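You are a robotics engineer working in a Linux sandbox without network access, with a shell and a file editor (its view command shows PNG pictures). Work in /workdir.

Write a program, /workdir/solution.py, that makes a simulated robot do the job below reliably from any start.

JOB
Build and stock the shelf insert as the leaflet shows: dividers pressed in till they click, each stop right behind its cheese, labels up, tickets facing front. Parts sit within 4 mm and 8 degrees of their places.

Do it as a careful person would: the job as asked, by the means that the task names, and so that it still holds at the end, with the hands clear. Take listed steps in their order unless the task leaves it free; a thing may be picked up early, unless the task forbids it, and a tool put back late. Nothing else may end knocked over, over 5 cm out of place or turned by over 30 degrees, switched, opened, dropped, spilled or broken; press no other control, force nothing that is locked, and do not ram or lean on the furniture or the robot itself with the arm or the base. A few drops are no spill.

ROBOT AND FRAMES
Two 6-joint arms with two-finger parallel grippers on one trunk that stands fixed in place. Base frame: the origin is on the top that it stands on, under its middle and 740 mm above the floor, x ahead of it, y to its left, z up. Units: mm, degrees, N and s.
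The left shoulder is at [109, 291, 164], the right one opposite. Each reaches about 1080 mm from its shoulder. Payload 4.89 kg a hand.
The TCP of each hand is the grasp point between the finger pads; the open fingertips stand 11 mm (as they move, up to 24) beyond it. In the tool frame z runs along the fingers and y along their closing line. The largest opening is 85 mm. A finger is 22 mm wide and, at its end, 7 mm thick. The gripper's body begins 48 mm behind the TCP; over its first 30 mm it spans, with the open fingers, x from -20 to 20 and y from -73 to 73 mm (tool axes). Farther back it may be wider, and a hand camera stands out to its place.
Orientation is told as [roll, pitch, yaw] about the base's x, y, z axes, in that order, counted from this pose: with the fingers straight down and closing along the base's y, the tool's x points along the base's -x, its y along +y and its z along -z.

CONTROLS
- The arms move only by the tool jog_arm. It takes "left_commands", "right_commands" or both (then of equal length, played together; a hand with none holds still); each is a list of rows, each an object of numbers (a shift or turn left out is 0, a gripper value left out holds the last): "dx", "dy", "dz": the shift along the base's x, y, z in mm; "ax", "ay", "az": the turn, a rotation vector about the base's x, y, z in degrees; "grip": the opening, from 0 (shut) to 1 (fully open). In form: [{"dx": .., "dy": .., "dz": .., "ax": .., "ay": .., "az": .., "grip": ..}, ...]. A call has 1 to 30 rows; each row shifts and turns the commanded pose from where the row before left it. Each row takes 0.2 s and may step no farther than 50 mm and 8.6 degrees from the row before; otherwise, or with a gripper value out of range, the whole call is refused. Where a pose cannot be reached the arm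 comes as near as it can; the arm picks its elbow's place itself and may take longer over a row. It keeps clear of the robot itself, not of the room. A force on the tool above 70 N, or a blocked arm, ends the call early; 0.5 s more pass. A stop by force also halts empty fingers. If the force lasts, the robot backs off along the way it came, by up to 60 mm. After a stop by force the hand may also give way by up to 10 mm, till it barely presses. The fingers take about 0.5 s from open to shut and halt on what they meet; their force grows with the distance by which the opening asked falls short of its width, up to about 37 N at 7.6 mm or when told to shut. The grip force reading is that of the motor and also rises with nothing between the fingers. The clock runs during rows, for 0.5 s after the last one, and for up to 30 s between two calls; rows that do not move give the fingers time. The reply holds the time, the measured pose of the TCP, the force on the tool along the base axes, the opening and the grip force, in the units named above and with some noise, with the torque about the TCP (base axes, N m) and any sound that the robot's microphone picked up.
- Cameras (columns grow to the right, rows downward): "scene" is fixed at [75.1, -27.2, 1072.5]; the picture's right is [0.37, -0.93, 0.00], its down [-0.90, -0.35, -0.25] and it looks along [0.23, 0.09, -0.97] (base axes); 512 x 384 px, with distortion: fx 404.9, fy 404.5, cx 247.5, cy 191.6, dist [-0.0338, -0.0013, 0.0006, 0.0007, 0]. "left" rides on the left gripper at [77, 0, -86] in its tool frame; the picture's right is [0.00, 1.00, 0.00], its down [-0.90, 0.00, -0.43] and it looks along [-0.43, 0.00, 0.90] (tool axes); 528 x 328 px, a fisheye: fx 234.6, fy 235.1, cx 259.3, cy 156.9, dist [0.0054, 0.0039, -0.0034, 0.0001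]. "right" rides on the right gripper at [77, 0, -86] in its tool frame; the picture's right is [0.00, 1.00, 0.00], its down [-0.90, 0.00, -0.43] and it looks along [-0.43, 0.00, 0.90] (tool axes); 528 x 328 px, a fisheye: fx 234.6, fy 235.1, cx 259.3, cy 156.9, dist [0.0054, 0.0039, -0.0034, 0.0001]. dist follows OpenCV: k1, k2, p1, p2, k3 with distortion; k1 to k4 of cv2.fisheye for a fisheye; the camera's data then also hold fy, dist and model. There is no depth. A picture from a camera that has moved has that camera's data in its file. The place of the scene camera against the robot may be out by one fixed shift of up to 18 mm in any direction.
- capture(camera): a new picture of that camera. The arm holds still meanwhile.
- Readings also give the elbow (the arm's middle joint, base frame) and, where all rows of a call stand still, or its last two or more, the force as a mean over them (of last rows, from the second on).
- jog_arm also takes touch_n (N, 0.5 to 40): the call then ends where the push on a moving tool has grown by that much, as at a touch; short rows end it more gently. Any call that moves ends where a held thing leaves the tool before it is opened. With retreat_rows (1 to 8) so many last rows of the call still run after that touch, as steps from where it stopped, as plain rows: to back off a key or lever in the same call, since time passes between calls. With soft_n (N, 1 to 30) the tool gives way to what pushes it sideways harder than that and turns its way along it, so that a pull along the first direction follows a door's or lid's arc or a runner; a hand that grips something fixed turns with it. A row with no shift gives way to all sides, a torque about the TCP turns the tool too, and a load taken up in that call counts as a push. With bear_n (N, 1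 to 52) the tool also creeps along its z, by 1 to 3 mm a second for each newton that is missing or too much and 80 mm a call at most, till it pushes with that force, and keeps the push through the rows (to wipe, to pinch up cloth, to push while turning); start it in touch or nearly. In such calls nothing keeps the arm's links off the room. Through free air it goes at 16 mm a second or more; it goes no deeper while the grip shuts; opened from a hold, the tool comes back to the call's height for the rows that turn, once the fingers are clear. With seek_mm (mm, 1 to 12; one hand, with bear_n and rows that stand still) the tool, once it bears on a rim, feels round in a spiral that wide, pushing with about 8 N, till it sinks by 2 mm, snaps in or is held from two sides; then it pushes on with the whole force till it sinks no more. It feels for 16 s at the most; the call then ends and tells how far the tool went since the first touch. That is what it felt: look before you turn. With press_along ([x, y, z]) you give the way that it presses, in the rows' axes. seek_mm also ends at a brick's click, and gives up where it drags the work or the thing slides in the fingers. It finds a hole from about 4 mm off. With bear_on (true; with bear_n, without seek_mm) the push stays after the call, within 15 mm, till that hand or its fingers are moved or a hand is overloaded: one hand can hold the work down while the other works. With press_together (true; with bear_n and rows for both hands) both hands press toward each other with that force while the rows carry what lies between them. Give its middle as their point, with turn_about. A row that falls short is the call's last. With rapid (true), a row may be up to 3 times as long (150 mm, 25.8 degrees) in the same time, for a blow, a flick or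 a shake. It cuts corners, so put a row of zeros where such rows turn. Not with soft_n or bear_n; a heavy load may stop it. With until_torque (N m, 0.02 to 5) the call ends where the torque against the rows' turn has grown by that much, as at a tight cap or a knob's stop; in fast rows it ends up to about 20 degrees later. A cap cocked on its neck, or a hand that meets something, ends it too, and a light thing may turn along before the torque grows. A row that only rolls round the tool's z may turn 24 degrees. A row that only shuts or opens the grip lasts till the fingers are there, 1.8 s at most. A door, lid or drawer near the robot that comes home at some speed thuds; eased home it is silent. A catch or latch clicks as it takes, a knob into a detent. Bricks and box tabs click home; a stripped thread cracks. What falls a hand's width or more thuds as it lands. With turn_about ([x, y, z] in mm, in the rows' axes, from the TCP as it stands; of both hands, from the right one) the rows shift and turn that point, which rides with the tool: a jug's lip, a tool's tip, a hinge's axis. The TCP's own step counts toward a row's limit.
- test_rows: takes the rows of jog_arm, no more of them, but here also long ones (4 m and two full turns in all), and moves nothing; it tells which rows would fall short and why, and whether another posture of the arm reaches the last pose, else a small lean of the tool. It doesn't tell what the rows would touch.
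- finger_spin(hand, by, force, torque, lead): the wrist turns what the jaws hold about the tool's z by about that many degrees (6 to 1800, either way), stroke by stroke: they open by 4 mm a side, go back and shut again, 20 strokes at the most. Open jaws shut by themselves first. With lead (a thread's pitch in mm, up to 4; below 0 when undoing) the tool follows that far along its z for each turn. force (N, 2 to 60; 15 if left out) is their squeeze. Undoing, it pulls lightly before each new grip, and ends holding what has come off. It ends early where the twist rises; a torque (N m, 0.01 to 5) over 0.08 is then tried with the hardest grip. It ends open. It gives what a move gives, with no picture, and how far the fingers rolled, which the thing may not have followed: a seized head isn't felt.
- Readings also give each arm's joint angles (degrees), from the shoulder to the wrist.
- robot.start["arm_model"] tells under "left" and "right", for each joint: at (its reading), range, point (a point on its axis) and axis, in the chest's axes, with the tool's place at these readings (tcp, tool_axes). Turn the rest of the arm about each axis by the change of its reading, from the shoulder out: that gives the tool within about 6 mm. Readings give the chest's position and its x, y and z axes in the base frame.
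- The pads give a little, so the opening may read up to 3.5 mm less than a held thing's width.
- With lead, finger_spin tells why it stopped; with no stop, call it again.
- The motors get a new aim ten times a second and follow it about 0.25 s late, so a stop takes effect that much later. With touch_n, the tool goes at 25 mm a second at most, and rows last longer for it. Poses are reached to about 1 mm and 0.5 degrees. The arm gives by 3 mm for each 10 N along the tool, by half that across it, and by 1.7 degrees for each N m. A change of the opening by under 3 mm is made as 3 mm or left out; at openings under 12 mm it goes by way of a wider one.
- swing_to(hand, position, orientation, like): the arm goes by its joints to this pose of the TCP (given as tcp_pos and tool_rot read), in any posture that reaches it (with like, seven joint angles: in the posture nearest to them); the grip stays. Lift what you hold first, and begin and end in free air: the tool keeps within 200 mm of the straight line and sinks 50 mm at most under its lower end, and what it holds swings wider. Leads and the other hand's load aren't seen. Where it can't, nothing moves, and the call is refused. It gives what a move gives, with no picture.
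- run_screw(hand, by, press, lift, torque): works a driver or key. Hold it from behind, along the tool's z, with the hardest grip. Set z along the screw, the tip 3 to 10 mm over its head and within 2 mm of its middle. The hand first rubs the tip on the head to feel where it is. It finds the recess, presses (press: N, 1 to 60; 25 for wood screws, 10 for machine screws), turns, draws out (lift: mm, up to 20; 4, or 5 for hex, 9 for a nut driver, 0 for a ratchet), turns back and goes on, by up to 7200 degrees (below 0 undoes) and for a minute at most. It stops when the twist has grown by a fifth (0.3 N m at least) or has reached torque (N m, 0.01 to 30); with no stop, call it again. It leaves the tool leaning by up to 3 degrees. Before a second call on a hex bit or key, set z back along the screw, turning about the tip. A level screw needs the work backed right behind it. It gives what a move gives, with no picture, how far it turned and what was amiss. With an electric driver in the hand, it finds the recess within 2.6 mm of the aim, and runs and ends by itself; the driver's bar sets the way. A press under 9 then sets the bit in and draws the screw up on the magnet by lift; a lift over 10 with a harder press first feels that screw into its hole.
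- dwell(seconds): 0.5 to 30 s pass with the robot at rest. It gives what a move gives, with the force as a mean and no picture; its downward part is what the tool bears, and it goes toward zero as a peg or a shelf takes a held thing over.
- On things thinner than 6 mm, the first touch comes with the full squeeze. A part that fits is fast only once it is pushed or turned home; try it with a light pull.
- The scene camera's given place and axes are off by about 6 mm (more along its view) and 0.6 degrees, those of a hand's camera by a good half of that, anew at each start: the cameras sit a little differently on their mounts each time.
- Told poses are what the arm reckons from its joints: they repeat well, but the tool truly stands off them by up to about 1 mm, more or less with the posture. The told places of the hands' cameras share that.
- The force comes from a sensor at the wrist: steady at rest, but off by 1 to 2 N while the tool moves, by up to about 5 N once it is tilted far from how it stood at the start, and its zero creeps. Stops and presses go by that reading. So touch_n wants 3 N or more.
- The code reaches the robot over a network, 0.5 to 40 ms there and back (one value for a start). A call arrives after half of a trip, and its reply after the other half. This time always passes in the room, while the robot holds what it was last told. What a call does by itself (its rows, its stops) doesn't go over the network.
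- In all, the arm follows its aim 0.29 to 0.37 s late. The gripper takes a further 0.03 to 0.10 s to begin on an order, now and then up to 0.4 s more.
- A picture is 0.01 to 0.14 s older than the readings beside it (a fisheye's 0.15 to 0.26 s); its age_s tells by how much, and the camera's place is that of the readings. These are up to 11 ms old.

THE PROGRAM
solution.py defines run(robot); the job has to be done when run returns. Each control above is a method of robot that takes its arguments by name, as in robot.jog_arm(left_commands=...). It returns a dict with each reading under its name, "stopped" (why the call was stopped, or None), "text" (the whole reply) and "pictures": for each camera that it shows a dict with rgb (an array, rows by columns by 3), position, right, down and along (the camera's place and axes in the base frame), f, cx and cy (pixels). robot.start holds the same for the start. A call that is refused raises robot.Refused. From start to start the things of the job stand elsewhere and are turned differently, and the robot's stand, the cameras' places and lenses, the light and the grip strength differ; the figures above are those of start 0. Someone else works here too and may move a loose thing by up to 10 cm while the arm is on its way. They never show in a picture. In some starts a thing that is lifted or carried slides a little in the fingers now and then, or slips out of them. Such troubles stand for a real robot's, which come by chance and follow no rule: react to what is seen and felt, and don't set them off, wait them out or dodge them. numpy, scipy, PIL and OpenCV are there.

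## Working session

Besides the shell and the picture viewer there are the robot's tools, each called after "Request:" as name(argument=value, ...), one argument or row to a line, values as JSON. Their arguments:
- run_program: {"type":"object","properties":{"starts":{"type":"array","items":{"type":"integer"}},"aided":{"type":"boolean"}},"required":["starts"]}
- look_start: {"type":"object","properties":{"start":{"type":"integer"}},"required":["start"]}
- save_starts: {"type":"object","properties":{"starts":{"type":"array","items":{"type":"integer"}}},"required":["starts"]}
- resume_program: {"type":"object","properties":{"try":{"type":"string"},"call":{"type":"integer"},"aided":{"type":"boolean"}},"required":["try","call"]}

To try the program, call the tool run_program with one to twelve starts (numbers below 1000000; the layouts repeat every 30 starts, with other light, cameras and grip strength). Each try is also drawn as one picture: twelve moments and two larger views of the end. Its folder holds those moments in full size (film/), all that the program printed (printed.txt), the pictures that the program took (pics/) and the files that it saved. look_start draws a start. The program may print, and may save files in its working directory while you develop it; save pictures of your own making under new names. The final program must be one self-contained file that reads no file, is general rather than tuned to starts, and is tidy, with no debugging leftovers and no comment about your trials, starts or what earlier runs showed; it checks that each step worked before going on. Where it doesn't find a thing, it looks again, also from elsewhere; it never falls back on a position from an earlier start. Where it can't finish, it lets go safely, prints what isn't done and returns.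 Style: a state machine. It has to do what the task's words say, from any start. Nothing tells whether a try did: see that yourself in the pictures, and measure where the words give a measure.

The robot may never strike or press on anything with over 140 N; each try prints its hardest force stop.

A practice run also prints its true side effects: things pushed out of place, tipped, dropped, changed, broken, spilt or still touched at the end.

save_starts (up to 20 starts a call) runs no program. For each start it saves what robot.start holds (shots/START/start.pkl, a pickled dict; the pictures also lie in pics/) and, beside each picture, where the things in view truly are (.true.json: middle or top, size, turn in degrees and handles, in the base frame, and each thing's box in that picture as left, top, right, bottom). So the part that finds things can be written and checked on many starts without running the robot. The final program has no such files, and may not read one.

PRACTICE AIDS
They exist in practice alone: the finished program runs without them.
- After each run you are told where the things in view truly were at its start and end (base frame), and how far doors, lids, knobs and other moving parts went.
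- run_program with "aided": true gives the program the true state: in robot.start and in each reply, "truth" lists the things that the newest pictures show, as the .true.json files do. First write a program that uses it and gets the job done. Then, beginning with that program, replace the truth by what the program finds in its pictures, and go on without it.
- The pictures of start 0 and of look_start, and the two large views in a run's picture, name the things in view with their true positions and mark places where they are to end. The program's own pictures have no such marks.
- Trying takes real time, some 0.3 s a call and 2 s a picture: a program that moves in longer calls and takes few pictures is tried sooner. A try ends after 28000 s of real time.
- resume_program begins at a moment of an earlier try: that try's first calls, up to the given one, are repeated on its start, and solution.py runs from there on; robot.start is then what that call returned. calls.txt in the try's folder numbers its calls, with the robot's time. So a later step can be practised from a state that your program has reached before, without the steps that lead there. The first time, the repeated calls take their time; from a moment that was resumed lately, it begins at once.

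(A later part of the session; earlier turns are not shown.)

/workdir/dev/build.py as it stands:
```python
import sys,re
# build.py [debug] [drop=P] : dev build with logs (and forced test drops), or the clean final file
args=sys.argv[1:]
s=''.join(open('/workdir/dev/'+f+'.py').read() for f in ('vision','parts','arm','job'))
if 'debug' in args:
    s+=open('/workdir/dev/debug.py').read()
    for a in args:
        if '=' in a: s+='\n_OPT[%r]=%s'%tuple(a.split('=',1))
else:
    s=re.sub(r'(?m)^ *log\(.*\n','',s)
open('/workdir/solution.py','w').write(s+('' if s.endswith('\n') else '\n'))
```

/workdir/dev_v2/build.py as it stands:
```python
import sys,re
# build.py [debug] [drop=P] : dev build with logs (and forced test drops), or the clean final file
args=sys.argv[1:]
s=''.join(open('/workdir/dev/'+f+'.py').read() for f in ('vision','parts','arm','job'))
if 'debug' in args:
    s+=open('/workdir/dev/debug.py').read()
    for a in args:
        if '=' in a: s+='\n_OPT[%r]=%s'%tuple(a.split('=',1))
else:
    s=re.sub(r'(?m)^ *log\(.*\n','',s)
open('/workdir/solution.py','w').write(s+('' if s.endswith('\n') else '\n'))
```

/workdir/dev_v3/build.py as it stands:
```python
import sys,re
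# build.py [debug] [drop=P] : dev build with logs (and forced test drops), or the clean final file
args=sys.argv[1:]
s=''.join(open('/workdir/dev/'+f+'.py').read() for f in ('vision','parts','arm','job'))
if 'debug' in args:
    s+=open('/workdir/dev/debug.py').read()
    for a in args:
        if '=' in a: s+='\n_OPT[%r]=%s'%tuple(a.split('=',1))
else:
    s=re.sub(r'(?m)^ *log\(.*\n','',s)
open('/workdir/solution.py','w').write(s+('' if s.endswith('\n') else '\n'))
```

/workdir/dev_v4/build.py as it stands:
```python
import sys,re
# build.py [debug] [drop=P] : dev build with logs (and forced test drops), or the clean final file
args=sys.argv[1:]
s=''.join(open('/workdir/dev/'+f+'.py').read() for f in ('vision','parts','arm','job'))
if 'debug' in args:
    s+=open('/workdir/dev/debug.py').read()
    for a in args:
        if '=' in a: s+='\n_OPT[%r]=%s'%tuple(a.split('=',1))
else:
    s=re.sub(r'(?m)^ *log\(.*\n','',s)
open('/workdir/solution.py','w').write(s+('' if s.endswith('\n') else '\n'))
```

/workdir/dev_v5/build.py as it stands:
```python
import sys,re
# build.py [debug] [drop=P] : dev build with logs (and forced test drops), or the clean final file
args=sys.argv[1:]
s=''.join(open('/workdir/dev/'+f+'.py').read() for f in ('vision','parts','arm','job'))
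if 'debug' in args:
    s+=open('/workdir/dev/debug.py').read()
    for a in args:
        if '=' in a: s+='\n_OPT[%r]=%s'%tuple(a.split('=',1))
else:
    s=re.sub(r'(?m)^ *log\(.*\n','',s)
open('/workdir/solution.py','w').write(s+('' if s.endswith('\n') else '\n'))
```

View /workdir/runs/029_start116/film.png

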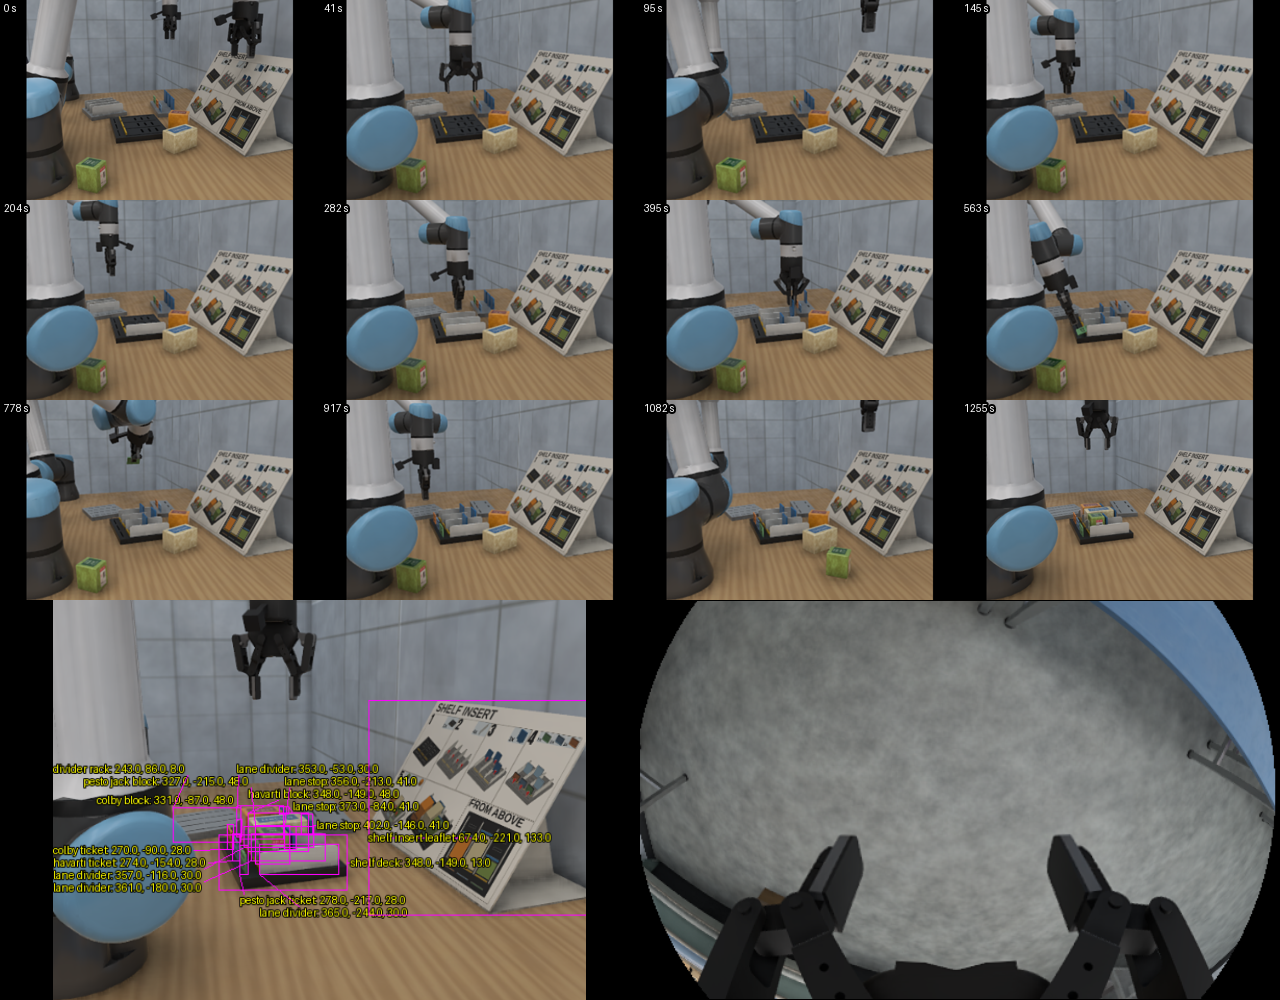

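```bash
cd /workdir; rm -rf dev_v6; mkdir dev_v6; cp dev/{vision,parts,arm,job,debug,build}.py dev_v6/; python3 dev/build.py; wc -l solution.py; awk 'length>120' solution.py | wc -l; grep -nE '\blog\(|pickle|open\(|_OPT|truth|import ' solution.py; python3 -m pyflakes solution.py 2>&1 | head; sed -n 1,330p solution.py
```

```text
1759 solution.py
0
8:import contextlib
9:import enum
10:import itertools
11:from collections import Counter, namedtuple
13:import cv2
14:import numpy as np
15:from scipy.spatial.transform import Rotation
284:        r, g, b = np.moveaxis(np.log(rgb + 12), -1, 0)
python3.13: No module named pyflakes
"""Builds and stocks the shelf insert in the leaflet's steps: dividers, stops, tickets, cheeses.

Every thing is modelled as a few boxes and found by fitting their edges to the hand cameras' pictures. A state
machine (Job) takes one part after the other, feels it into its place and looks whether it sits there. A part that
has slipped or been moved is searched for, taken anew and, if need be, turned over or passed to the other hand.
Units are mm, degrees and N.
"""
import contextlib
import enum
import itertools
from collections import Counter, namedtuple

import cv2
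import numpy as np
from scipy.spatial.transform import Rotation

# ---------------------------------------------------------------- geometry

EYE = np.eye(3)
UP = EYE[2]
AXES = np.vstack([EYE, -EYE])


def vec(*values):
    return np.array(values, float)


def unit(v):
    return v / (np.linalg.norm(v, axis=-1, keepdims=True) + 1e-12)


def turn(yaw, pitch=0.0, roll=0.0):
    """A turn about the vertical, then about the turned y axis, then about the turned x axis."""
    return Rotation.from_euler("ZYX", [yaw, pitch, roll], degrees=True).as_matrix()


def spin(rotvec):
    return Rotation.from_rotvec(rotvec, degrees=True).as_matrix()


def rotvec(axes):
    return Rotation.from_matrix(axes).as_rotvec(degrees=True)


def swing(a, b):
    """The shortest turn that takes one direction to another."""
    normal = np.cross(a, b)
    return spin(unit(normal) * np.degrees(np.arctan2(np.linalg.norm(normal), a @ b)))


def wrap(angle, period=360.0):
    return (angle + period / 2) % period - period / 2


def bearing(v):
    return np.degrees(np.arctan2(v[1], v[0]))


class Pose(namedtuple("Pose", "origin axes")):
    """A frame: its origin, and its axes as columns."""

    def __matmul__(self, other):
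        return Pose(self.origin + self.axes @ other.origin, self.axes @ other.axes)

    def __invert__(self):
        return Pose(-self.origin @ self.axes, self.axes.T)

    def at(self, x, y, z):
        return self.origin + self.axes @ vec(x, y, z)

    def shifted(self, shift):
        return Pose(self.origin + shift, self.axes)

    @property
    def yaw(self):
        return wrap(bearing(self.axes[:, 1]) - 90)

    @property
    def tilt(self):
        return np.degrees(np.arccos(np.clip(self.axes[2, 2], -1, 1)))


def pose(x=0.0, y=0.0, z=0.0, yaw=0.0, pitch=0.0, roll=0.0):
    return Pose(vec(x, y, z), turn(yaw, pitch, roll))


# ------------------------------------------------------------------ models

# Brightness, redness and yellowness of a face that looks up, as steps from the table's wood.
COLOURS = {
    "wood": (0.0, 0.0, 0.0), "deck": (-0.75, -0.3, -0.34), "slot": (-1.6, -0.29, -0.35),
    "lip": (0.08, 0.0, 0.56), "rack": (-0.19, -0.32, -0.34), "paper": (0.3, -0.24, -0.27),
    "divider": (0.34, -0.28, -0.31), "stop": (-0.25, -0.9, -0.66), "ink": (-1.0, -0.25, -0.28),
    "sticker": (0.3, -0.24, -0.3), "sticker band": (-0.1, 0.4, -0.35),
    "colby": (0.09, 0.25, 0.43), "colby label": (-0.5, 0.62, -0.08), "colby ticket": (0.04, 0.28, 0.1),
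    "havarti": (0.4, -0.17, -0.1), "havarti label": (-0.2, -0.76, -0.62), "havarti ticket": (0.12, -0.57, -0.5),
    "pesto": (0.06, -0.42, 0.23), "pesto label": (-0.4, -0.7, 0.0), "pesto ticket": (0.0, -0.72, 0.02),
}
SHADE = vec(-0.48, 0.06, 0.05)
GLARE = vec(0.6, -0.27, -0.3)
COLOUR_SPREAD = vec(0.28, 0.13, 0.16)
GAMMA = 2.0

DECK_TOP, SLOT_FLOOR = 18.0, 7.0
LANE_YS, DIVIDER_YS = (-64.0, 0.0, 64.0), (-96.0, -32.0, 32.0, 96.0)
LIP_BACK, DIVIDER_X, TICKET_X, STOP_XS = -50.6, 11.0, -74.0, (4.0, 29.0, 54.0)
CHEESE_LENGTH = {"pesto": 46.0, "havarti": 96.0, "colby": 71.0}
CHEESE_ROUNDING = {"pesto": 1.4, "havarti": 0.9, "colby": 1.6}
DIVIDER_SEATS = [pose(0, y, 6) for y in (-57, -19, 19, 57)]
STOP_SEATS = [pose(26, y, 6, -90) for y in (-68, 0, 68)]
TICKET_SEATS = [pose(-26, y, 6, -90) for y in (-68, 0, 68)]
SHEET, PLAN_Y, PLAN_PITCH = pose(-96, 0, 0, 0, -63), -126.0, 37.0
HALF_TURN, FULL_TURN = np.arange(0, 180, 7.5), np.arange(0, 360, 7.5)
TABLE_TOP = (vec(-50, -700), vec(770, 480))

# A box without a colour only hides what lies behind it.
Box = namedtuple("Box", "pose half colour")


def box(x, y, size_x, size_y, foot, top, colour):
    return Box(pose(x, y, (foot + top) / 2), vec(size_x, size_y, top - foot) / 2, colour)


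def decal(x, y, size_x, size_y, z, colour):
    return box(x, y, size_x, size_y, z, z + 0.02, colour)


def moved(boxes, by):
    return [b._replace(pose=by @ b.pose) for b in boxes]


TABLE = box(*np.mean(TABLE_TOP, 0), *np.ptp(TABLE_TOP, axis=0), -20, 0, "wood")
MAST = box(0, 0, 110, 110, 0, 1000, None)


def outline(boxes, spacing=10.0):
    return edge_points(boxes, spacing)[0]


def distance(points, boxes):
    """The least distance from each point to the boxes."""
    return np.min([np.linalg.norm(np.maximum(np.abs((points - b.pose.origin) @ b.pose.axes) - b.half, 0), axis=1)
                   for b in boxes], 0)


def gap(some, others):
    return min(distance(outline(some, 4.0), others).min(), distance(outline(others, 4.0), some).min())


class Thing:
    """A rigid set of boxes, its origin under its middle. It stands free or rides on a rack, the deck or a hand."""

    def __init__(self, name, boxes, yaws=FULL_TURN):
        self.name, self.boxes, self.yaws = name, boxes, yaws
        self.carrier = self.local = None

    @property
    def pose(self):
        """Where it is; None while that is not known."""
        if self.carrier is None:
            return self.local
        return None if self.carrier.pose is None else self.carrier.pose @ self.local

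    def put(self, local, carrier=None):
        self.local, self.carrier = local, carrier

    def placed(self):
        return [] if self.pose is None else moved(self.boxes, self.pose)


def deck_boxes():
    boxes = [box(0, 0, 176, 216, 0, DECK_TOP, "deck")]
    for y in DIVIDER_YS:
        boxes.append(decal(DIVIDER_X, y, 131.7, 5.4, DECK_TOP, "slot"))
    for y in LANE_YS:
        boxes.append(box(LIP_BACK - 2, y, 4, 51.5, DECK_TOP, DECK_TOP + 8, "lip"))
        boxes.append(decal(TICKET_X, y, 4.4, 51.7, DECK_TOP, "slot"))
        boxes += [decal(x, y, 7.4, 31.7, DECK_TOP, "slot") for x in STOP_XS]
    return boxes


def divider_rack_boxes():
    return [box(0, 0, 150, 150, 0, 16, "rack"), *(decal(*s.origin[:2], 131.7, 5.4, 16, "slot") for s in DIVIDER_SEATS)]


def tag_rack_boxes():
    return [box(0, 0, 84, 210, 0, 17, "rack"), *(decal(*s.origin[:2], 7.0, 31.7, 17, "slot") for s in STOP_SEATS),
            *(decal(*s.origin[:2], 4.0, 51.7, 17, "slot") for s in TICKET_SEATS)]


def leaflet_boxes():
    """The leaning sheet, with the dark plan view in its lower right corner."""
    return moved([box(148, 0, 297, 420, -3, 0, "paper"), decal(70, PLAN_Y, 106, 126, 0, "ink")], SHEET)


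def finger_reach(opening):
    """How far the fingertips stand beyond the TCP."""
    return np.interp(opening, [0, 20, 40, 54, 70, 85], [24, 23.7, 22, 20, 16.3, 11])


def gripper_boxes(opening):
    """The hand about its TCP: x points away from the camera, z from the fingers to the wrist."""
    tip, side = -finger_reach(opening), opening / 2
    boxes = [box(0, 0, 44, 150, 50, 140, None)]
    for sign in (-1, 1):
        boxes.append(box(0, sign * (side + 7), 24, 15, tip - 1, tip + 42, None))
        boxes.append(box(0, sign * (side + 22), 34, 44, tip + 36, 50, None))
    return boxes


def hand_boxes(opening):
    """The room that the fingers, the hand, its camera and the wrist take up."""
    tip, side = -finger_reach(opening), opening / 2
    boxes = [box(0, 0, 40, 146, 48, 78, None), box(-72, 0, 56, 50, 70, 125, None),
             box(0, 0, 90, 100, 78, 180, None), box(0, 0, 130, 130, 180, 320, None)]
    for sign in (-1, 1):
        boxes.append(box(0, sign * (side + 3.5), 22, 7, tip, tip + 6, None))
        boxes.append(box(0, sign * (side + 6.5), 22, 13, tip + 6, tip + 42, None))
        boxes.append(box(0, sign * (side + 16), 36, 30, tip + 42, 48, None))
    return boxes


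def cast(eye, rays, boxes):
    """For each ray: the distance to the first box, its index (-1: none) and the face's upness."""
    depth, index, up = np.full(len(rays), np.inf), np.full(len(rays), -1), np.ones(len(rays))
    for i, b in enumerate(boxes):
        start, way = (eye - b.pose.origin) @ b.pose.axes, rays @ b.pose.axes + 1e-12
        middle, span = -start / way, b.half / np.abs(way)
        enter = middle - span
        near = enter.max(1)
        hit = (near <= (middle + span).min(1)) & (near > 0) & (near < depth)
        depth[hit], index[hit], up[hit] = near[hit], i, np.abs(b.pose.axes[2])[enter[hit].argmax(1)]
    return depth, index, up


def shades(eye, rays, boxes):
    """The colour that each ray should meet; not a number where it is unknown."""
    _, index, up = cast(eye, rays, boxes)
    palette = np.array([COLOURS.get(b.colour, (np.nan,) * 3) for b in boxes] + [COLOURS["wood"]])
    return palette[index] + SHADE * (1 - up[:, None]) ** 2


def edge_points(boxes, spacing):
    """Points along the edges of the boxes, and the edges' directions."""
    points, ways = [], []
    for b in boxes:
        for axis in range(3):
            count = int(2 * b.half[axis] / spacing + 0.5)
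            others = [k for k in range(3) if k != axis]
            signs = [(-1, 1) if b.half[k] > 0.1 else (1,) for k in others]
            for corner in itertools.product(*signs):
                local = np.zeros((count, 3))
                local[:, others] = b.half[others] * corner
                local[:, axis] = np.linspace(-1, 1, count + 2)[1:-1] * b.half[axis]
                points.append(b.pose.origin + local @ b.pose.axes.T)
                ways.append(np.tile(b.pose.axes[:, axis], (count, 1)))
    return np.vstack(points), np.vstack(ways)


# ------------------------------------------------------------------ seeing

class Camera:
    """What is learnt about a hand's camera: its offset from the told pose, its colour of wood, its overexposure."""

    def __init__(self):
        self.mount, self.wood, self.dazzle = np.zeros(6), np.zeros(3), 0.0

    def meter(self, picture):
        """Keeps the largest share of overexposed pixels so far."""
        self.dazzle = max(self.dazzle, np.mean(np.max(picture["rgb"], -1) > 250))

    def balance(self, views):
        table = np.stack(np.meshgrid(np.arange(120, 520, 10.0), np.arange(-500, 400, 10.0), 0), -1).reshape(-1, 3)
        self.wood = self.wood + np.median(np.vstack([v.colours(table[v.sees(table)]) for v in views]), 0)


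class View:
    """A hand camera's picture as brightness, redness and yellowness, which a colour cast only shifts."""

    def __init__(self, picture, camera, gripper):
        self.picture, self.camera, self.gripper = picture, camera, gripper
        self.told_axes = np.array([picture["right"], picture["down"], picture["along"]], float).T
        rgb = cv2.GaussianBlur(np.asarray(picture["rgb"], np.float32), (0, 0), 0.6)
        r, g, b = np.moveaxis(np.log(rgb + 12), -1, 0)
        self.image = np.stack([0.3 * r + 0.5 * g + 0.2 * b, 1.6 * (r - g), 1.2 * (g - b)], -1)

    @property
    def eye(self):
        return self.picture["position"] + self.told_axes @ self.camera.mount[:3]

    @property
    def axes(self):
        return self.told_axes @ spin(self.camera.mount[3:])

    def project(self, points):
        p, k = self.picture, self.picture["dist"]
        q = (points - self.eye) @ self.axes
        radius = np.hypot(q[..., 0], q[..., 1]) + 1e-9
        angle = np.minimum(np.arctan2(radius, q[..., 2]), 1.6)
        bent = angle * np.polyval([k[3], k[2], k[1], k[0], 1], angle ** 2) / radius
        return np.stack([p["cx"] + p["f"] * bent * q[..., 0], p["cy"] + p["fy"] * bent * q[..., 1]], -1)

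    def rays(self, pixels):
        p, k = self.picture, self.picture["dist"]
        flat = (pixels - vec(p["cx"], p["cy"])) / vec(p["f"], p["fy"])
        angles = np.linspace(0, 1.4, 100)
        bent = angles * np.polyval([k[3], k[2], k[1], k[0], 1], angles ** 2)
        angle = np.interp(np.linalg.norm(flat, axis=1), bent, angles)[:, None]
        return np.c_[unit(flat) * np.sin(angle), np.cos(angle)] @ self.axes.T

    def inside(self, pixels, margin=3):
        rows, columns = self.image.shape[:2]
        u, v = pixels[..., 0], pixels[..., 1]
        return ((np.hypot(u - self.picture["cx"], v - self.picture["cy"]) < 1.06 * self.picture["f"] - margin)
                & (u > margin) & (u < columns - 1 - margin) & (v > margin) & (v < rows - 1 - margin))

    def sample(self, pixels):
        pixels = pixels.astype(np.float32)
        return cv2.remap(self.image, pixels[..., 0], pixels[..., 1], cv2.INTER_CUBIC,
                         borderMode=cv2.BORDER_REPLICATE) - self.camera.wood

    def colours(self, points):
        u, v = np.rint(self.project(points)).astype(int).T
        return self.image[v, u] - self.camera.wood

    def sees(self, points, boxes=()):
        """Which of the points lie in the picture, behind neither the gripper nor the boxes."""
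        seen = self.inside(self.project(points))
        rays = points[seen] - self.eye
        seen[seen] = cast(self.eye, unit(rays), [*boxes, *self.gripper])[0] > np.linalg.norm(rays, axis=1) - 1.0
```

```bash
cd /workdir; sed -n 330,700p solution.py
```

```text
        seen[seen] = cast(self.eye, unit(rays), [*boxes, *self.gripper])[0] > np.linalg.norm(rays, axis=1) - 1.0
        return seen


def likeness(colours, wanted, glare=0.55):
    """How like a colour is to the wanted one, which glare may have washed out in part."""
    error, wash = (colours - wanted) / COLOUR_SPREAD, (GLARE - wanted) / COLOUR_SPREAD
    part = np.clip(np.sum(error * wash, -1) / np.sum(wash ** 2, -1), 0, glare)
    return (1 - 0.5 * part) * np.exp(-0.5 * np.sum((error - part[..., None] * wash) ** 2, -1))


def woodiness(colours):
    return np.exp(-0.5 * np.sum((colours / vec(0.6, 0.09, 0.11)) ** 2, -1))


Edges = namedtuple("Edges", "points normals contrast")


def expected_edges(view, boxes, scene, spacing):
    """The edge points of `boxes` that the view should show, with the colour step across each."""
    points, ways = edge_points(boxes, spacing)
    seen = view.sees(points, [*boxes, *scene])
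    points, ways = points[seen], ways[seen]
    rays = points - view.eye
    across = unit(np.cross(rays, ways)) * np.linalg.norm(rays, axis=1)[:, None] / view.picture["f"]
    before, after = (shades(view.eye, unit(rays + sign * across), [*boxes, *scene, *view.gripper]) for sign in (-1, 1))
    contrast = np.nan_to_num(after - before)
    pixels = view.project(points)
    normals = unit((view.project(points + ways) - pixels)[:, ::-1] * vec(-1, 1))
    normals *= np.sign(np.sum((view.project(points + across) - pixels) * normals, 1))[:, None]
    end_on = np.linalg.norm(np.cross(unit(rays), ways), axis=1) < 0.15
    keep = (np.linalg.norm(contrast, axis=1) > 0.2) & ~end_on
    return Edges(points[keep], normals[keep], contrast[keep])


def find_edges(view, edges, reach):
    """How far, in pixels along its normal, each edge lies from its expected place; and its weight."""
    steps = np.arange(-reach - 1, reach + 1.01, 0.5)
    lines = view.project(edges.points)[:, None] + steps[:, None] * edges.normals[:, None]
    size, colours = np.linalg.norm(edges.contrast, axis=1), view.sample(lines)
    profile = np.einsum("nsc,nc->ns", colours, unit(edges.contrast))
    slope = (profile[:, 2:] - profile[:, :-2]) * view.inside(lines[:, 1:-1], 1)
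    in_light = slope * np.exp(GAMMA * colours[:, 1:-1, 0])  # A blurred edge is steepest at its true place in light.
    before, here, after = in_light[:, :-2], in_light[:, 1:-1], in_light[:, 2:]
    steps = steps[2:-2]
    strength = np.where((here > before) & (here >= after), slope[:, 1:-1], 0) / np.minimum(size, 0.8)[:, None]
    best = (np.minimum(strength, 0.4) * np.exp(-0.5 * (steps / reach) ** 2)).argmax(1)
    n = np.arange(len(best))
    bend = np.minimum(before[n, best] - 2 * here[n, best] + after[n, best], -1e-9)
    offset = steps[best] + 0.25 * np.clip((before[n, best] - after[n, best]) / bend, -1, 1)
    return offset, np.clip((strength[n, best] - 0.05) / 0.1, 0, 1)


def small_move(points, frame, way):
    """How points move for 1 mm along (ways 0 to 2) or 1 degree about (3 to 5) one of a frame's axes."""
    if way < 3:
        return np.broadcast_to(frame.axes[:, way], points.shape)
    return np.cross(np.radians(frame.axes[:, way - 3]), points - frame.origin)


ON_TABLE, ANY_WAY = (0, 1, 5), (0, 1, 2, 3, 4, 5)

# `share` tells how many of the `count` edge points that should show were found in their places.
Match = namedtuple("Match", "pose share count")
ROUGH_SHARE, GOOD_SHARE, SURE_SHARE = 0.15, 0.42, 0.6


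def fit(boxes, guess, views, scene=(), free=ON_TABLE, reaches=(6, 4, 3, 2, 2), spacing=3.0, calibrate=False):
    """Moves boxes in their `free` ways (and the camera's mount) till their edges lie on those of the pictures."""
    agreed = np.zeros(1)
    for reach in reaches:
        slopes, offsets, weights, slacks = [], [], [], []
        for view in views:
            edges = expected_edges(view, moved(boxes, guess), scene, spacing)
            if len(edges.points) == 0:
                continue
            moves = [small_move(edges.points, guess, way) for way in free]
            if calibrate:
                moves += [-small_move(edges.points, Pose(view.eye, view.axes), way) for way in range(6)]
            shifts = view.project(edges.points + 0.1 * np.array(moves)) - view.project(edges.points)
            slopes.append(np.sum(shifts * edges.normals, 2).T / 0.1)
            offset, weight = find_edges(view, edges, reach)
            offsets.append(offset)
            weights.append(weight)
            slacks.append(0.6 + 0.5 * view.picture["f"] / np.linalg.norm(edges.points - view.eye, axis=1))
        if not slopes:
            return Match(guess, 0.0, 0)
        slope, offset, weight, slack = map(np.concatenate, (slopes, offsets, weights, slacks))
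        step = np.zeros(slope.shape[1])
        for scale in reach * vec(0.6, 0.45, 0.35, 0.35):
            w = weight / (1 + ((offset - slope @ step) / (scale * slack)) ** 2) ** 2
            step = np.linalg.solve(slope.T @ (slope * w[:, None]) + 0.3 * np.eye(len(step)), slope.T @ (w * offset))
        twist = np.zeros(6)
        twist[list(free)] = step[:len(free)]
        guess = guess @ Pose(twist[:3], spin(twist[3:]))
        if calibrate:
            views[0].camera.mount += step[len(free):]
        agreed = weight * (np.abs(offset - slope @ step) < slack)
    return Match(guess, float(agreed.mean()), len(agreed))


def tint(boxes, views, scene=()):
    """How well the pictures show the boxes' colours where they should, from 0 to 1."""
    inside = np.random.default_rng(0).uniform(-0.85, 0.85, (60, 3))
    points = np.vstack([b.pose.origin + (inside * b.half) @ b.pose.axes.T for b in boxes])
    scores = [np.zeros(1)]
    for view in views:
        rays = unit(points - view.eye)
        index = cast(view.eye, rays, [*boxes, *scene, *view.gripper])[1]
        seen = (index >= 0) & (index < len(boxes)) & view.inside(view.project(points))
        scores.append(likeness(view.colours(points[seen]), shades(view.eye, rays[seen], boxes)))
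    return float(np.nanmean(np.concatenate(scores)))


CELL = 4.0


def guesses(boxes, yaws, views, scene, area, count):
    """The poses on the table at which the boxes' top faces best explain the colours in the views."""
    radius = CELL * (np.linalg.norm(outline(boxes)[:, :2], axis=1).max() // CELL + 4)
    local = np.stack(np.meshgrid(*[np.arange(-radius, radius + 1, CELL)] * 2, indexing="ij"), -1)
    eyes = np.c_[local.reshape(-1, 2), np.full(local[..., 0].size, 1000.0)]
    depth, index, _ = cast(eyes, np.tile(-UP, (len(eyes), 1)), boxes)
    height = np.round(1000 - np.minimum(depth, 1000)).reshape(local.shape[:2])
    index = index.reshape(local.shape[:2])
    rim = (cv2.dilate(np.uint8(index >= 0), np.ones((7, 7))) > 0) & (index < 0)
    colour = np.array([b.colour or "" for b in boxes] + [""])[index]
    layers = [(rim, "wood", 0.0)]
    for name, level in sorted(set(zip(colour[colour != ""], height[colour != ""] // 40))):
        mask = (colour == name) & (height // 40 == level)
        layers.append((mask, name, height[mask].mean()))

    grid = np.stack(np.meshgrid(*[np.arange(a, b, CELL) for a, b in zip(area[0] - radius, area[1] + radius)],
                                indexing="ij"), -1)
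    maps, solid = [], [b for b in scene if np.sort(b.half)[1] > 20 and b.half.min() > 0.1]
    for _, name, z in layers:
        points = np.c_[grid.reshape(-1, 2), np.full(grid[..., 0].size, z)]
        alike, looks = np.zeros((len(views), len(points))), np.full(len(points), 0.3)
        for view, row in zip(views, alike):
            seen = view.sees(points, solid)
            if z < 80:  # Beyond the table's edge, the floor may have any colour.
                seen[seen] = cast(view.eye, unit(points[seen] - view.eye), [TABLE])[1] == 0
            colours = view.colours(points[seen])
            wood = woodiness(colours)
            row[seen] = wood if name == "wood" else likeness(colours, COLOURS[name]) * (1 - wood)
            looks += seen
        merged = 0.6 + 0.4 * alike.max(0) if name == "wood" else alike.sum(0) / looks
        maps.append(np.float32(merged.reshape(grid.shape[:2])))

    scores = np.zeros((len(yaws), *grid.shape[:2]), np.float32)
    for yaw, score in zip(yaws, scores):
        warp = cv2.getRotationMatrix2D((radius / CELL,) * 2, yaw, 1)
        around, *within = (cv2.filter2D(layer, -1, cv2.warpAffine(np.float32(mask), warp, mask.shape))
                           / mask.sum() ** 0.5 for (mask, _, _), layer in zip(layers, maps))
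        score[:] = around * sum(within)
    scores *= np.all((grid >= area[0]) & (grid <= area[1]), -1)
    found = []
    for _ in range(count):
        k, i, j = np.unravel_index(scores.argmax(), scores.shape)
        found.append(pose(*grid[i, j], 0, yaws[k]))
        alike = np.abs(wrap(yaws - yaws[k], yaws[-1] + 7.5 if yaws[0] == 0 else 360)) < 40
        scores[alike[:, None, None] & (np.linalg.norm(grid - grid[i, j], axis=-1) < 0.7 * radius)] = 0
    return found


def search(boxes, yaws, views, scene, area):
    """The best match for boxes that stand upright anywhere in an area of the table."""
    matches = [fit(boxes, guess, views, scene, reaches=(9, 6, 4, 2), spacing=5.0)
               for guess in guesses(boxes, yaws, views, scene, area, 6)]
    best = max(matches, key=lambda m: m.share * tint(moved(boxes, m.pose), views, scene) * m.count / (m.count + 30))
    return fit(boxes, best.pose, views, scene, reaches=(3, 2, 2))


class Evidence:
    """Where a view shows a lost part's colours (up to 1) and where it shows the known scene (down to -1)."""

    def __init__(self, view, part, scene):
        self.view = view
        colours = view.image[::2, ::2] - view.camera.wood
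        shape = colours.shape[:2]
        pixels = 2.0 * np.indices(shape).reshape(2, -1)[::-1].T
        boxes = [TABLE, MAST, *scene, *view.gripper]
        depth, index, up = (a.reshape(shape) for a in cast(view.eye, view.rays(pixels), boxes))
        names = np.array([b.colour or "" for b in boxes] + [""])[index]
        known = np.zeros(shape)
        for name in set(names.flat) - {""}:
            for level in np.unique(np.round(up[names == name])):
                near = cv2.dilate(np.uint8((names == name) & (np.round(up) == level)), np.ones((5, 5))) > 0
                alike = (woodiness(colours[near]) if name == "wood"
                         else likeness(colours[near], COLOURS[name] + SHADE * (1 - level), 0.2))
                known[near] = np.maximum(known[near], alike)
        wanted = np.max([likeness(colours, COLOURS[b.colour] + SHADE * shade)
                         for b in part.boxes for shade in (0, 0.5, 1)], 0)
        vote = np.sqrt(wanted) * (1 - known) - known * (1 - wanted)
        vote *= ~np.isin(names, ("", "paper", "ink")) & view.inside(pixels, 6).reshape(shape)
        self.votes, self.depth = cv2.GaussianBlur(vote, (0, 0), 0.8), depth

    def at(self, points):
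        pixels = np.rint(self.view.project(points) / 2).astype(int)
        u, v = (np.clip(pixels[..., i], 0, self.votes.shape[1 - i] - 1) for i in (0, 1))
        return self.votes[v, u] * (np.linalg.norm(points - self.view.eye, axis=-1) < self.depth[v, u] + 4)


def face_points(boxes, spacing):
    """Points over the faces of the boxes, and each one's share of its face's area, along the normal."""
    points, areas = [], []
    for b, normal in itertools.product([b for b in boxes if b.half.min() > 0.1], AXES):
        counts = np.where(normal, 1, np.ceil(2 * b.half / spacing)).astype(int)
        cells = np.stack(np.meshgrid(*[(np.arange(n) + 0.5) * 2 / n - 1 for n in counts]), -1).reshape(-1, 3)
        points.append(b.pose.origin + ((cells + normal) * b.half) @ b.pose.axes.T)
        areas.append(np.tile(b.pose.axes @ normal * np.prod(np.where(normal, 1, 2 * b.half / counts)), (len(cells), 1)))
    return np.vstack(points), np.vstack(areas)


def votes_for(part, middles, axes, evidence):
    """For many poses at once: the evidence's votes on points of the part, each weighted by the area seen there."""
    face = np.sort(part.size)[1:].prod()
    points, areas = face_points(part.boxes, face ** 0.5 / 5.5)
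    points = middles[:, None] + (points - part.middle) @ axes.transpose(0, 2, 1)
    areas = areas @ axes.transpose(0, 2, 1) / face / len(evidence)
    votes = [e.at(points) * np.maximum(np.sum(areas * unit(e.view.eye - points), -1), 0) for e in evidence]
    return np.hstack([*votes, 0.05 * np.minimum(points[..., 2].min(1, keepdims=True) + 2, 0)])


def tumbled_guesses(part, evidence, area, spots=4, tries=6):
    """Poses, turned in any way, that the evidence bears out best: random searches from the likeliest spots."""
    rng = np.random.default_rng(0)
    heights = np.arange(2, 90, 12.0) + np.min(part.size) / 4
    grid = np.stack(np.meshgrid(*[np.arange(a, b, 6.0) for a, b in zip(*area)], heights, indexing="ij"), -1)
    votes = cv2.GaussianBlur(sum(e.at(grid) for e in evidence), (0, 0), 1.5)
    seeds = []
    for _ in range(spots):
        seeds += [grid[np.unravel_index(votes.argmax(), votes.shape)]] * tries
        votes[np.linalg.norm((grid - seeds[-1])[..., :2], axis=-1) < 35] = -np.inf
    count, rows = len(seeds), np.arange(len(seeds))
    middles = np.array(seeds)
    axes = np.array([swing(AXES[i], UP) for i in (1, 1, 1, 0, 2, 2)] * spots)
    for shift, lean, yaw in zip(np.geomspace(14, 1.2, 16), np.geomspace(30, 2, 16), np.geomspace(120, 2, 16)):
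        size = rng.uniform(0, 1.3, (count, 40, 1)) * (np.arange(40) > 0)[:, None]
        turns = rng.normal(size=(count, 40, 3)) * size * vec(lean, lean, yaw)
        turns[:, ::2, :2] = 0
        new_middles = middles[:, None] + rng.normal(size=(count, 40, 3)) * size * shift
        new_axes = spin(turns.reshape(-1, 3)).reshape(count, 40, 3, 3) @ axes[:, None]
        scores = votes_for(part, new_middles.reshape(-1, 3), new_axes.reshape(-1, 3, 3), evidence)
        scores = scores.sum(1).reshape(count, 40)
        best = scores.argmax(1)
        middles, axes = new_middles[rows, best], new_axes[rows, best]
    return [Pose(middles[i] - axes[i] @ part.middle, axes[i]) for i in np.argsort(-scores.max(1))]


def flat_guesses(part, views, scene, area):
    """The best pose on the bare table for each face that the part can rest on."""
    lies = [Pose(height / 2 * UP, swing(up, UP)) @ Pose(-part.middle, EYE)
            for up, height in zip(EYE, part.size) if height < 3 * part.size.min()]
    return [search(moved(part.boxes, lie), HALF_TURN, views, scene, area).pose @ lie for lie in lies]


def rested(part, place, scene):
    """The pose set down on what lies just below it, and levelled if its tilt is no more than the fit's error."""
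    upmost = max(AXES @ place.axes.T, key=lambda axis: axis[2])
    level = place @ part.about_middle(place.axes.T @ swing(upmost, UP) @ place.axes)
    thin = np.abs(upmost @ place.axes) @ part.size < 10
    for candidate in (level, place) if upmost[2] > np.cos(np.radians(5.7 if thin else 1.4)) else (place,):
        points = outline(moved(part.boxes, candidate), 3.0)
        fall = cast(points + 3 * UP, np.tile(-UP, (len(points), 1)), [TABLE, *scene])[0].min() - 3
        if -1.5 < fall < 4.5:
            return candidate.shifted(-fall * UP)
    return place


def refine(part, guess, views, scene, reaches, prints=()):
    """Fits a part that is free to move in any way."""
    about_middle = Pose(part.middle, EYE)
    boxes = moved([*part.boxes, *prints], ~about_middle)
    match = fit(boxes, guess @ about_middle, views, scene, ANY_WAY, reaches, 2.0)
    return match._replace(pose=match.pose @ ~about_middle)


def locate(part, views, scene, area, hints):
    """The best match for a part that may lie in any way, and how far the colours there are for it, from -1 to 1."""
    evidence = [Evidence(view, part, scene) for view in views]

    def votes(match):
        return votes_for(part, match.pose.at(*part.middle)[None], match.pose.axes[None], evidence)

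    def merit(match):
        in_the_open = distance(match.pose.at(*part.middle)[None], [TABLE, *scene])[0] > 0
        return in_the_open, match.share ** 4 * votes(match).sum()

    starts = hints + flat_guesses(part, views, scene, area) + tumbled_guesses(part, evidence, area)[:8]
    best = max((refine(part, start, views, scene, (8, 5, 3, 2)) for start in starts), key=merit)
    ways = [refine(part, best.pose @ way, views, scene, (8, 6, 4, 3, 2, 2), part.prints) for way in part.lookalikes()]
    best = max(ways, key=lambda match: part.marks(match, views, scene))
    return best._replace(pose=rested(part, best.pose, scene)), votes(best).sum() / (np.abs(votes(best)).sum() + 0.03)


# --------------------------------------------------------------- the parts

MAX_OPENING, WIDEST_GRASP, DEEPEST_GRASP = 85.0, 75.0, 39.0
HELD_REACHES = (12, 9, 6, 4, 3, 2)

# `hand` is the hand's pose in the part's frame, and `rest` the part's direction that is to point up if it is put
# aside. `steps` counts how often the part must be taken anew before it can go in.
Grasp = namedtuple("Grasp", "hand width opening steps cost rest")


class Part(Thing):
    """A thing to go into the deck: x runs along it, and y is the way that the fingers close on it."""
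    play = 4.3

    def __init__(self, name, boxes, size):
        super().__init__(name, boxes, HALF_TURN)
        self.size = vec(*size)
        self.middle = self.size * UP / 2
        self.target = self.home = None
        self.prints, self.sightings, self.unread, self.releases = [], [], False, 0

    @property
    def confirmed(self):
        """Whether the last two searches found it in the same place."""
        return len(self.sightings) > 1 and np.linalg.norm(self.sightings[-1] - self.sightings[-2]) < 3

    def about_middle(self, axes):
        return Pose(self.middle - axes @ self.middle, axes)

    def lookalikes(self):
        """The turns that leave the part's outline about the same."""
        return [self.about_middle(axes) for axes in (EYE, turn(180), turn(0, 180), turn(0, 0, 180))]

    def marks(self, match, views, scene):
        """How well the pictures show the part to lie this way round."""
        return match.share * tint(moved(self.boxes, match.pose), views, scene)

    def is_at(self, place, target):
        """Judged by its top, which shows best: both ends at their height, and the middle in its place."""
        error, (length, _, height) = ~target @ place, self.size
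        ends = np.array([error.at(x, 0, height) for x in (-length / 2, length / 2)]) - height * UP
        return (np.abs(ends[:, 2]).max() < 5.5 and np.linalg.norm(ends.mean(0)[:2]) < self.play
                and abs(error.yaw) < 7 and error.tilt < 15)

    def pinch(self, up, across, depth, offset, spare, steps, cost, rest=UP):
        """The grasp with the fingertips `depth` below the part's highest point along `up`."""
        side, width = np.cross(across, up), np.abs(across) @ self.size
        tip = self.middle + up * (np.abs(up) @ self.size / 2 - depth) + side * offset
        hand = Pose(tip + up * finger_reach(width), np.c_[side, across, up])
        return Grasp(hand, width, min(width + spare, MAX_OPENING), steps, cost, rest)

    def depth(self, hand):
        """How far the fingertips reach below the top, for a hand's pose in the part's frame."""
        return self.size[2] + finger_reach(self.size[1]) - hand.origin[2]

    def squared(self, held):
        """The part's pose in a hand once the fingers have lined it up between them."""
        across = max(AXES @ held.axes.T, key=lambda axis: axis[1])
        axes = swing(across, EYE[1]) @ held.axes
        return Pose(held.at(*self.middle) * vec(1, 0, 1) - axes @ self.middle, axes)


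class Plate(Part):
    play = 6.5

    def __init__(self, name, size, boxes=None):
        super().__init__(name, boxes or [box(0, 0, size[0], size[1], 0, size[2], name)], size)

    def as_held(self, view, scene):
        """Its pose in the fingers, corrected across its faces from the hand's own picture."""
        match = fit(self.boxes, self.pose, [view], scene, (1,), HELD_REACHES, 0.7)
        return match.pose if match.share > GOOD_SHARE else self.pose

    def grasps(self, steps):
        """By its faces at the top edge; else by faces or edges so that the other hand can take it, or else anyhow."""
```

```bash
cd /workdir; sed -n 700,875p solution.py
```

```text
        """By its faces at the top edge; else by faces or edges so that the other hand can take it, or else anyhow."""
        for across, up in itertools.product(AXES, AXES):
            by_faces, on_top = across[1] != 0, up[2] == 1
            if across @ up or not (by_faces or up[1]) or np.abs(across) @ self.size > WIDEST_GRASP:
                continue
            extent, breadth = np.abs(up) @ self.size, np.abs(np.cross(across, up)) @ self.size
            depths = (min(25, extent - 22), 12) if by_faces else (extent + 7, extent + 1.5)
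            offsets = [x for x in (0, -13, 13, -30, 30, -45, 45) if abs(x) < breadth / 2 - 7]
            for (worse, depth), offset in itertools.product(enumerate(depths), offsets):
                grasp = self.pinch(up, across, depth, offset, 17 if by_faces else 12, steps,
                                   1.5 * worse + abs(offset) / 10, unit(up + across) if by_faces else up)
                if by_faces and on_top and abs(offset) < 15:
                    if steps == 0:
                        yield grasp
                elif steps == 2 or (steps == 1 and any(self.second_grasps(grasp.hand, grasp.opening))):
                    yield grasp

    def second_grasps(self, hand, opening):
        """The grasps at the top edge that a second hand can take while this one holds the plate."""
        if abs(hand.axes[2, 2]) < 0.5:
            first = moved(hand_boxes(opening), hand)
            yield from (g for g in sorted(self.grasps(0), key=lambda g: g.cost)
                        if gap(first, moved(hand_boxes(g.opening), g.hand)) > 4)


class Divider(Plate):
    def __init__(self):
        super().__init__("divider", (130, 3.8, 46))

    def as_held(self, view, scene):
        """Also corrected lengthwise, so that the foot's near end lies where the picture turns dark."""
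        place = super().as_held(view, scene)
        way = place.axes[:, 0] * np.sign((view.eye - place.origin) @ place.axes[:, 0])
        shifts = np.arange(-12, 12, 0.2)
        line = view.project(place.origin + (self.size[0] / 2 + shifts[:, None]) * way)
        brightness = np.exp(view.sample(line[None])[0, :, 0]) / view.inside(line)
        steps = np.nan_to_num(brightness[:-6] - brightness[6:], posinf=0, neginf=0)
        return place.shifted(way * shifts[3 + steps.argmax()]) if steps.max() > 0.2 else place

    def rounding(self, place, corner, views, scene):
        """How much of a corner is cut off: 0 for an unseen one, less for a sharp one."""
        inward = unit(np.sign(self.middle - corner))
        line = corner + np.r_[-4, np.arange(0.4, 3, 0.5), 8][:, None] * inward
        cuts, weights = [0.0], [0.3]
        for view in views:
            faces = [place.origin + (line + vec(0, y, 0)) @ place.axes.T for y in (-1.8, 1.8)]
            if view.sees(np.vstack(faces)[[1, -2]], scene).all():
                colours = view.sample(view.project(np.array(faces)))
                outside, contrast = colours[:, 0].mean(0), colours[:, -1].mean(0) - colours[:, 0].mean(0)
                cover = np.clip((colours[:, 1:-1] - outside) @ contrast / (contrast @ contrast + 1e-6), 0, 1)
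                cuts.append(0.7 - cover.min(0).mean())
                weights.append(min(1.0, contrast @ contrast / 0.2))
        return np.average(cuts, weights=weights)

    def marks(self, match, views, scene):
        """The top corners are rounded, the one at the back the most."""
        x, _, z = self.size * vec(0.5, 0, 1)
        corners = ((vec(x, 0, z), 1.3), (vec(-x, 0, z), 0.7), (vec(x, 0, 0), -1), (vec(-x, 0, 0), -1))
        return sum(weight * self.rounding(match.pose, corner, views, scene) for corner, weight in corners)


class Stop(Plate):
    def __init__(self):
        super().__init__("stop", (50, 6, 68), [box(0, 0, 49.5, 5, 12, 67.7, "stop"), box(0, 0, 30, 5, 0, 12, "stop")])


class Ticket(Plate):
    """Its front, which looks along -y, has the name at the top, the price below that and a blank foot."""

    def __init__(self, cheese):
        super().__init__(cheese + " ticket", (50, 3, 42))

    def marks(self, match, views, scene):
        """Above 0 where the print shows the right way up; 0 where the front is out of sight."""
        x, z = (a.ravel() for a in np.meshgrid(np.arange(-17, 18.0), np.arange(3, 40.0)))
        weight = 1.0 * (((z > 14) & (z < 26)) | (z > 32)) - 2.0 * (z < 10)
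        points = match.pose.origin + np.c_[x, np.full_like(x, -self.size[1] / 2), z] @ match.pose.axes.T
        scores = []
        for view in views:
            seen = view.sees(points, scene)
            if seen.mean() > 0.4 and unit(view.eye - points.mean(0)) @ match.pose.axes[:, 1] < -0.3:
                brightness = view.colours(points[seen])[:, 0]
                scores.append(np.mean(weight[seen] * (np.percentile(brightness, 70) - brightness)) - 0.025)
        return float(np.mean(scores)) if scores else 0.0


class Cheese(Part):
    def __init__(self, name):
        size = length, width, height = CHEESE_LENGTH[name], 53.0, 60.0
        inset = 2 * CHEESE_ROUNDING[name]
        super().__init__(name, [box(0, 0, length - inset, width - inset, 0, height - 1.5, name),
                                decal(0, 0, 0.76 * length - 2.1, 33.1, height - 0.7, name + " label")], size)
        sticker = [decal(0, 26.5, 0.46 * length, 37, 0, "sticker"), decal(0, 48.5, 0.46 * length, 7, 0, "sticker band")]
        self.prints = moved(sticker, pose(0.1 * length, (inset - width) / 2, roll=90))

    def lookalikes(self):
        return [self.about_middle(axes) for axes in Rotation.create_group("O").as_matrix()]

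    def marks(self, match, views, scene):
        """How far the label and the price sticker on one side explain the colours within each face."""
        boxes = moved(self.boxes + self.prints, match.pose)
        points, areas = face_points(boxes[:1], 4.0)
        gain = 0.0
        for view, normal in itertools.product(views, AXES @ match.pose.axes.T):
            face = points[unit(areas) @ normal > 0.9]
            face = face + 0.12 * (face.mean(0) - face)
            slant, seen = unit(view.eye - face.mean(0)) @ normal, face[view.sees(face, scene)]
            if slant > 0.15 and len(seen) > 30:
                shown, due = ((colours - colours.mean(0)) * vec(1, 3, 3) for colours in
                              (view.colours(seen), shades(view.eye, unit(seen - view.eye), boxes)))
                gain += slant ** 0.5 * np.sum(due * (shown - 0.3 * due)) / len(face)
        return gain / len(views) + 0.5 * match.share

    def as_held(self, view, scene):
        """Its pose in the fingers, corrected for any slide or tilt; half of a small shift is put down to the fit."""
        match = fit(self.boxes, self.pose, [view], scene, (0, 2, 4), HELD_REACHES, 1.0)
        doubt = np.clip((match.pose.origin - self.pose.origin) / 2, -1, 1)
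        return match.pose.shifted(-doubt) if match.share > GOOD_SHARE else self.pose

    def quarter_turns(self, up):
        """How often the cheese must be turned over from lying with this direction up."""
        if up[2] == 1:
            return 0
        return 1 if up[0] or (up[1] and self.size[0] < WIDEST_GRASP) else 2

    def grasps(self, steps):
        """From above across its width; else at a slant, to put it aside with its label nearer to the top."""
        for across in AXES[np.abs(AXES) @ self.size < WIDEST_GRASP]:
            if steps == 0 and across[1]:
                for cost, (depth, spare) in enumerate(((19, 18), (10, 18), (10, 6), (5.5, 5))):
                    yield self.pinch(UP, across, depth, 0, spare, 0, 2 * cost)
            for angle in range(0, 360, 15):
                up = spin(across * angle) @ np.roll(across, 1)
                rest = min(AXES[AXES @ up > 0.7], key=self.quarter_turns)
                if steps == 1 + self.quarter_turns(rest):
                    to_middle = np.abs(up) @ self.size / 2
                    for cost, (short, spare) in enumerate(((0, 16), (11, 16), (20, 8))):
                        depth = min(to_middle - short, DEEPEST_GRASP - short / 2)
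                        yield self.pinch(up, across, depth, 0, spare, steps, 2 * cost, rest)


# ------------------------------------------------------------------ moving

ROW_SHIFT, ROW_TURN, ROWS_PER_CALL, AIM_GRAIN = 45.0, 8.0, 30, 0.45
WRIST_OFFSET, WRIST_RANGE, INNERMOST = 133.0, 166.0, 230.0
STILL = {"dz": 0.0}
SURVEY_MIDDLE, SURVEY_HEIGHT = -100.0, 350.0
SURVEYS = ([(380, y, 90) for y in (200, 30, -140, -310)],
           [(330, -320, 0), (430, -150, 0), (300, 40, -60), (380, 200, 0)])
SWEPT = outline([*hand_boxes(MAX_OPENING), box(0, 0, 130, 55, -75, 0, None)], 20.0)


class Arm:
    """One arm. Its poses have z up the fingers and y along their closing line."""

    def __init__(self, robot, side):
        self.robot, self.side, self.sign = robot, side, 1 if side == "left" else -1
        self.base = vec(*robot.start["arm_model"][side]["point"][0][:2], 0)
        self.camera, self.reply = Camera(), robot.start
        self.camera.meter(robot.start["pictures"][side])
        self.aim, self.clicks, self.obstacles = self.pose, 0, [MAST]

    def reading(self, name):
        return self.reply[f"{self.side}_{name}"]

    @property
    def pose(self):
        return Pose(vec(*self.reading("tcp_pos")), turn(*self.reading("tool_rot")[::-1]))

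    @property
    def opening(self):
        return float(self.reading("width"))

    def heading(self, angle, radius):
        """The hand's yaw with the wrist in mid range."""
        return angle + self.sign * np.degrees(np.arcsin(min(1.0, WRIST_OFFSET / radius)))
```

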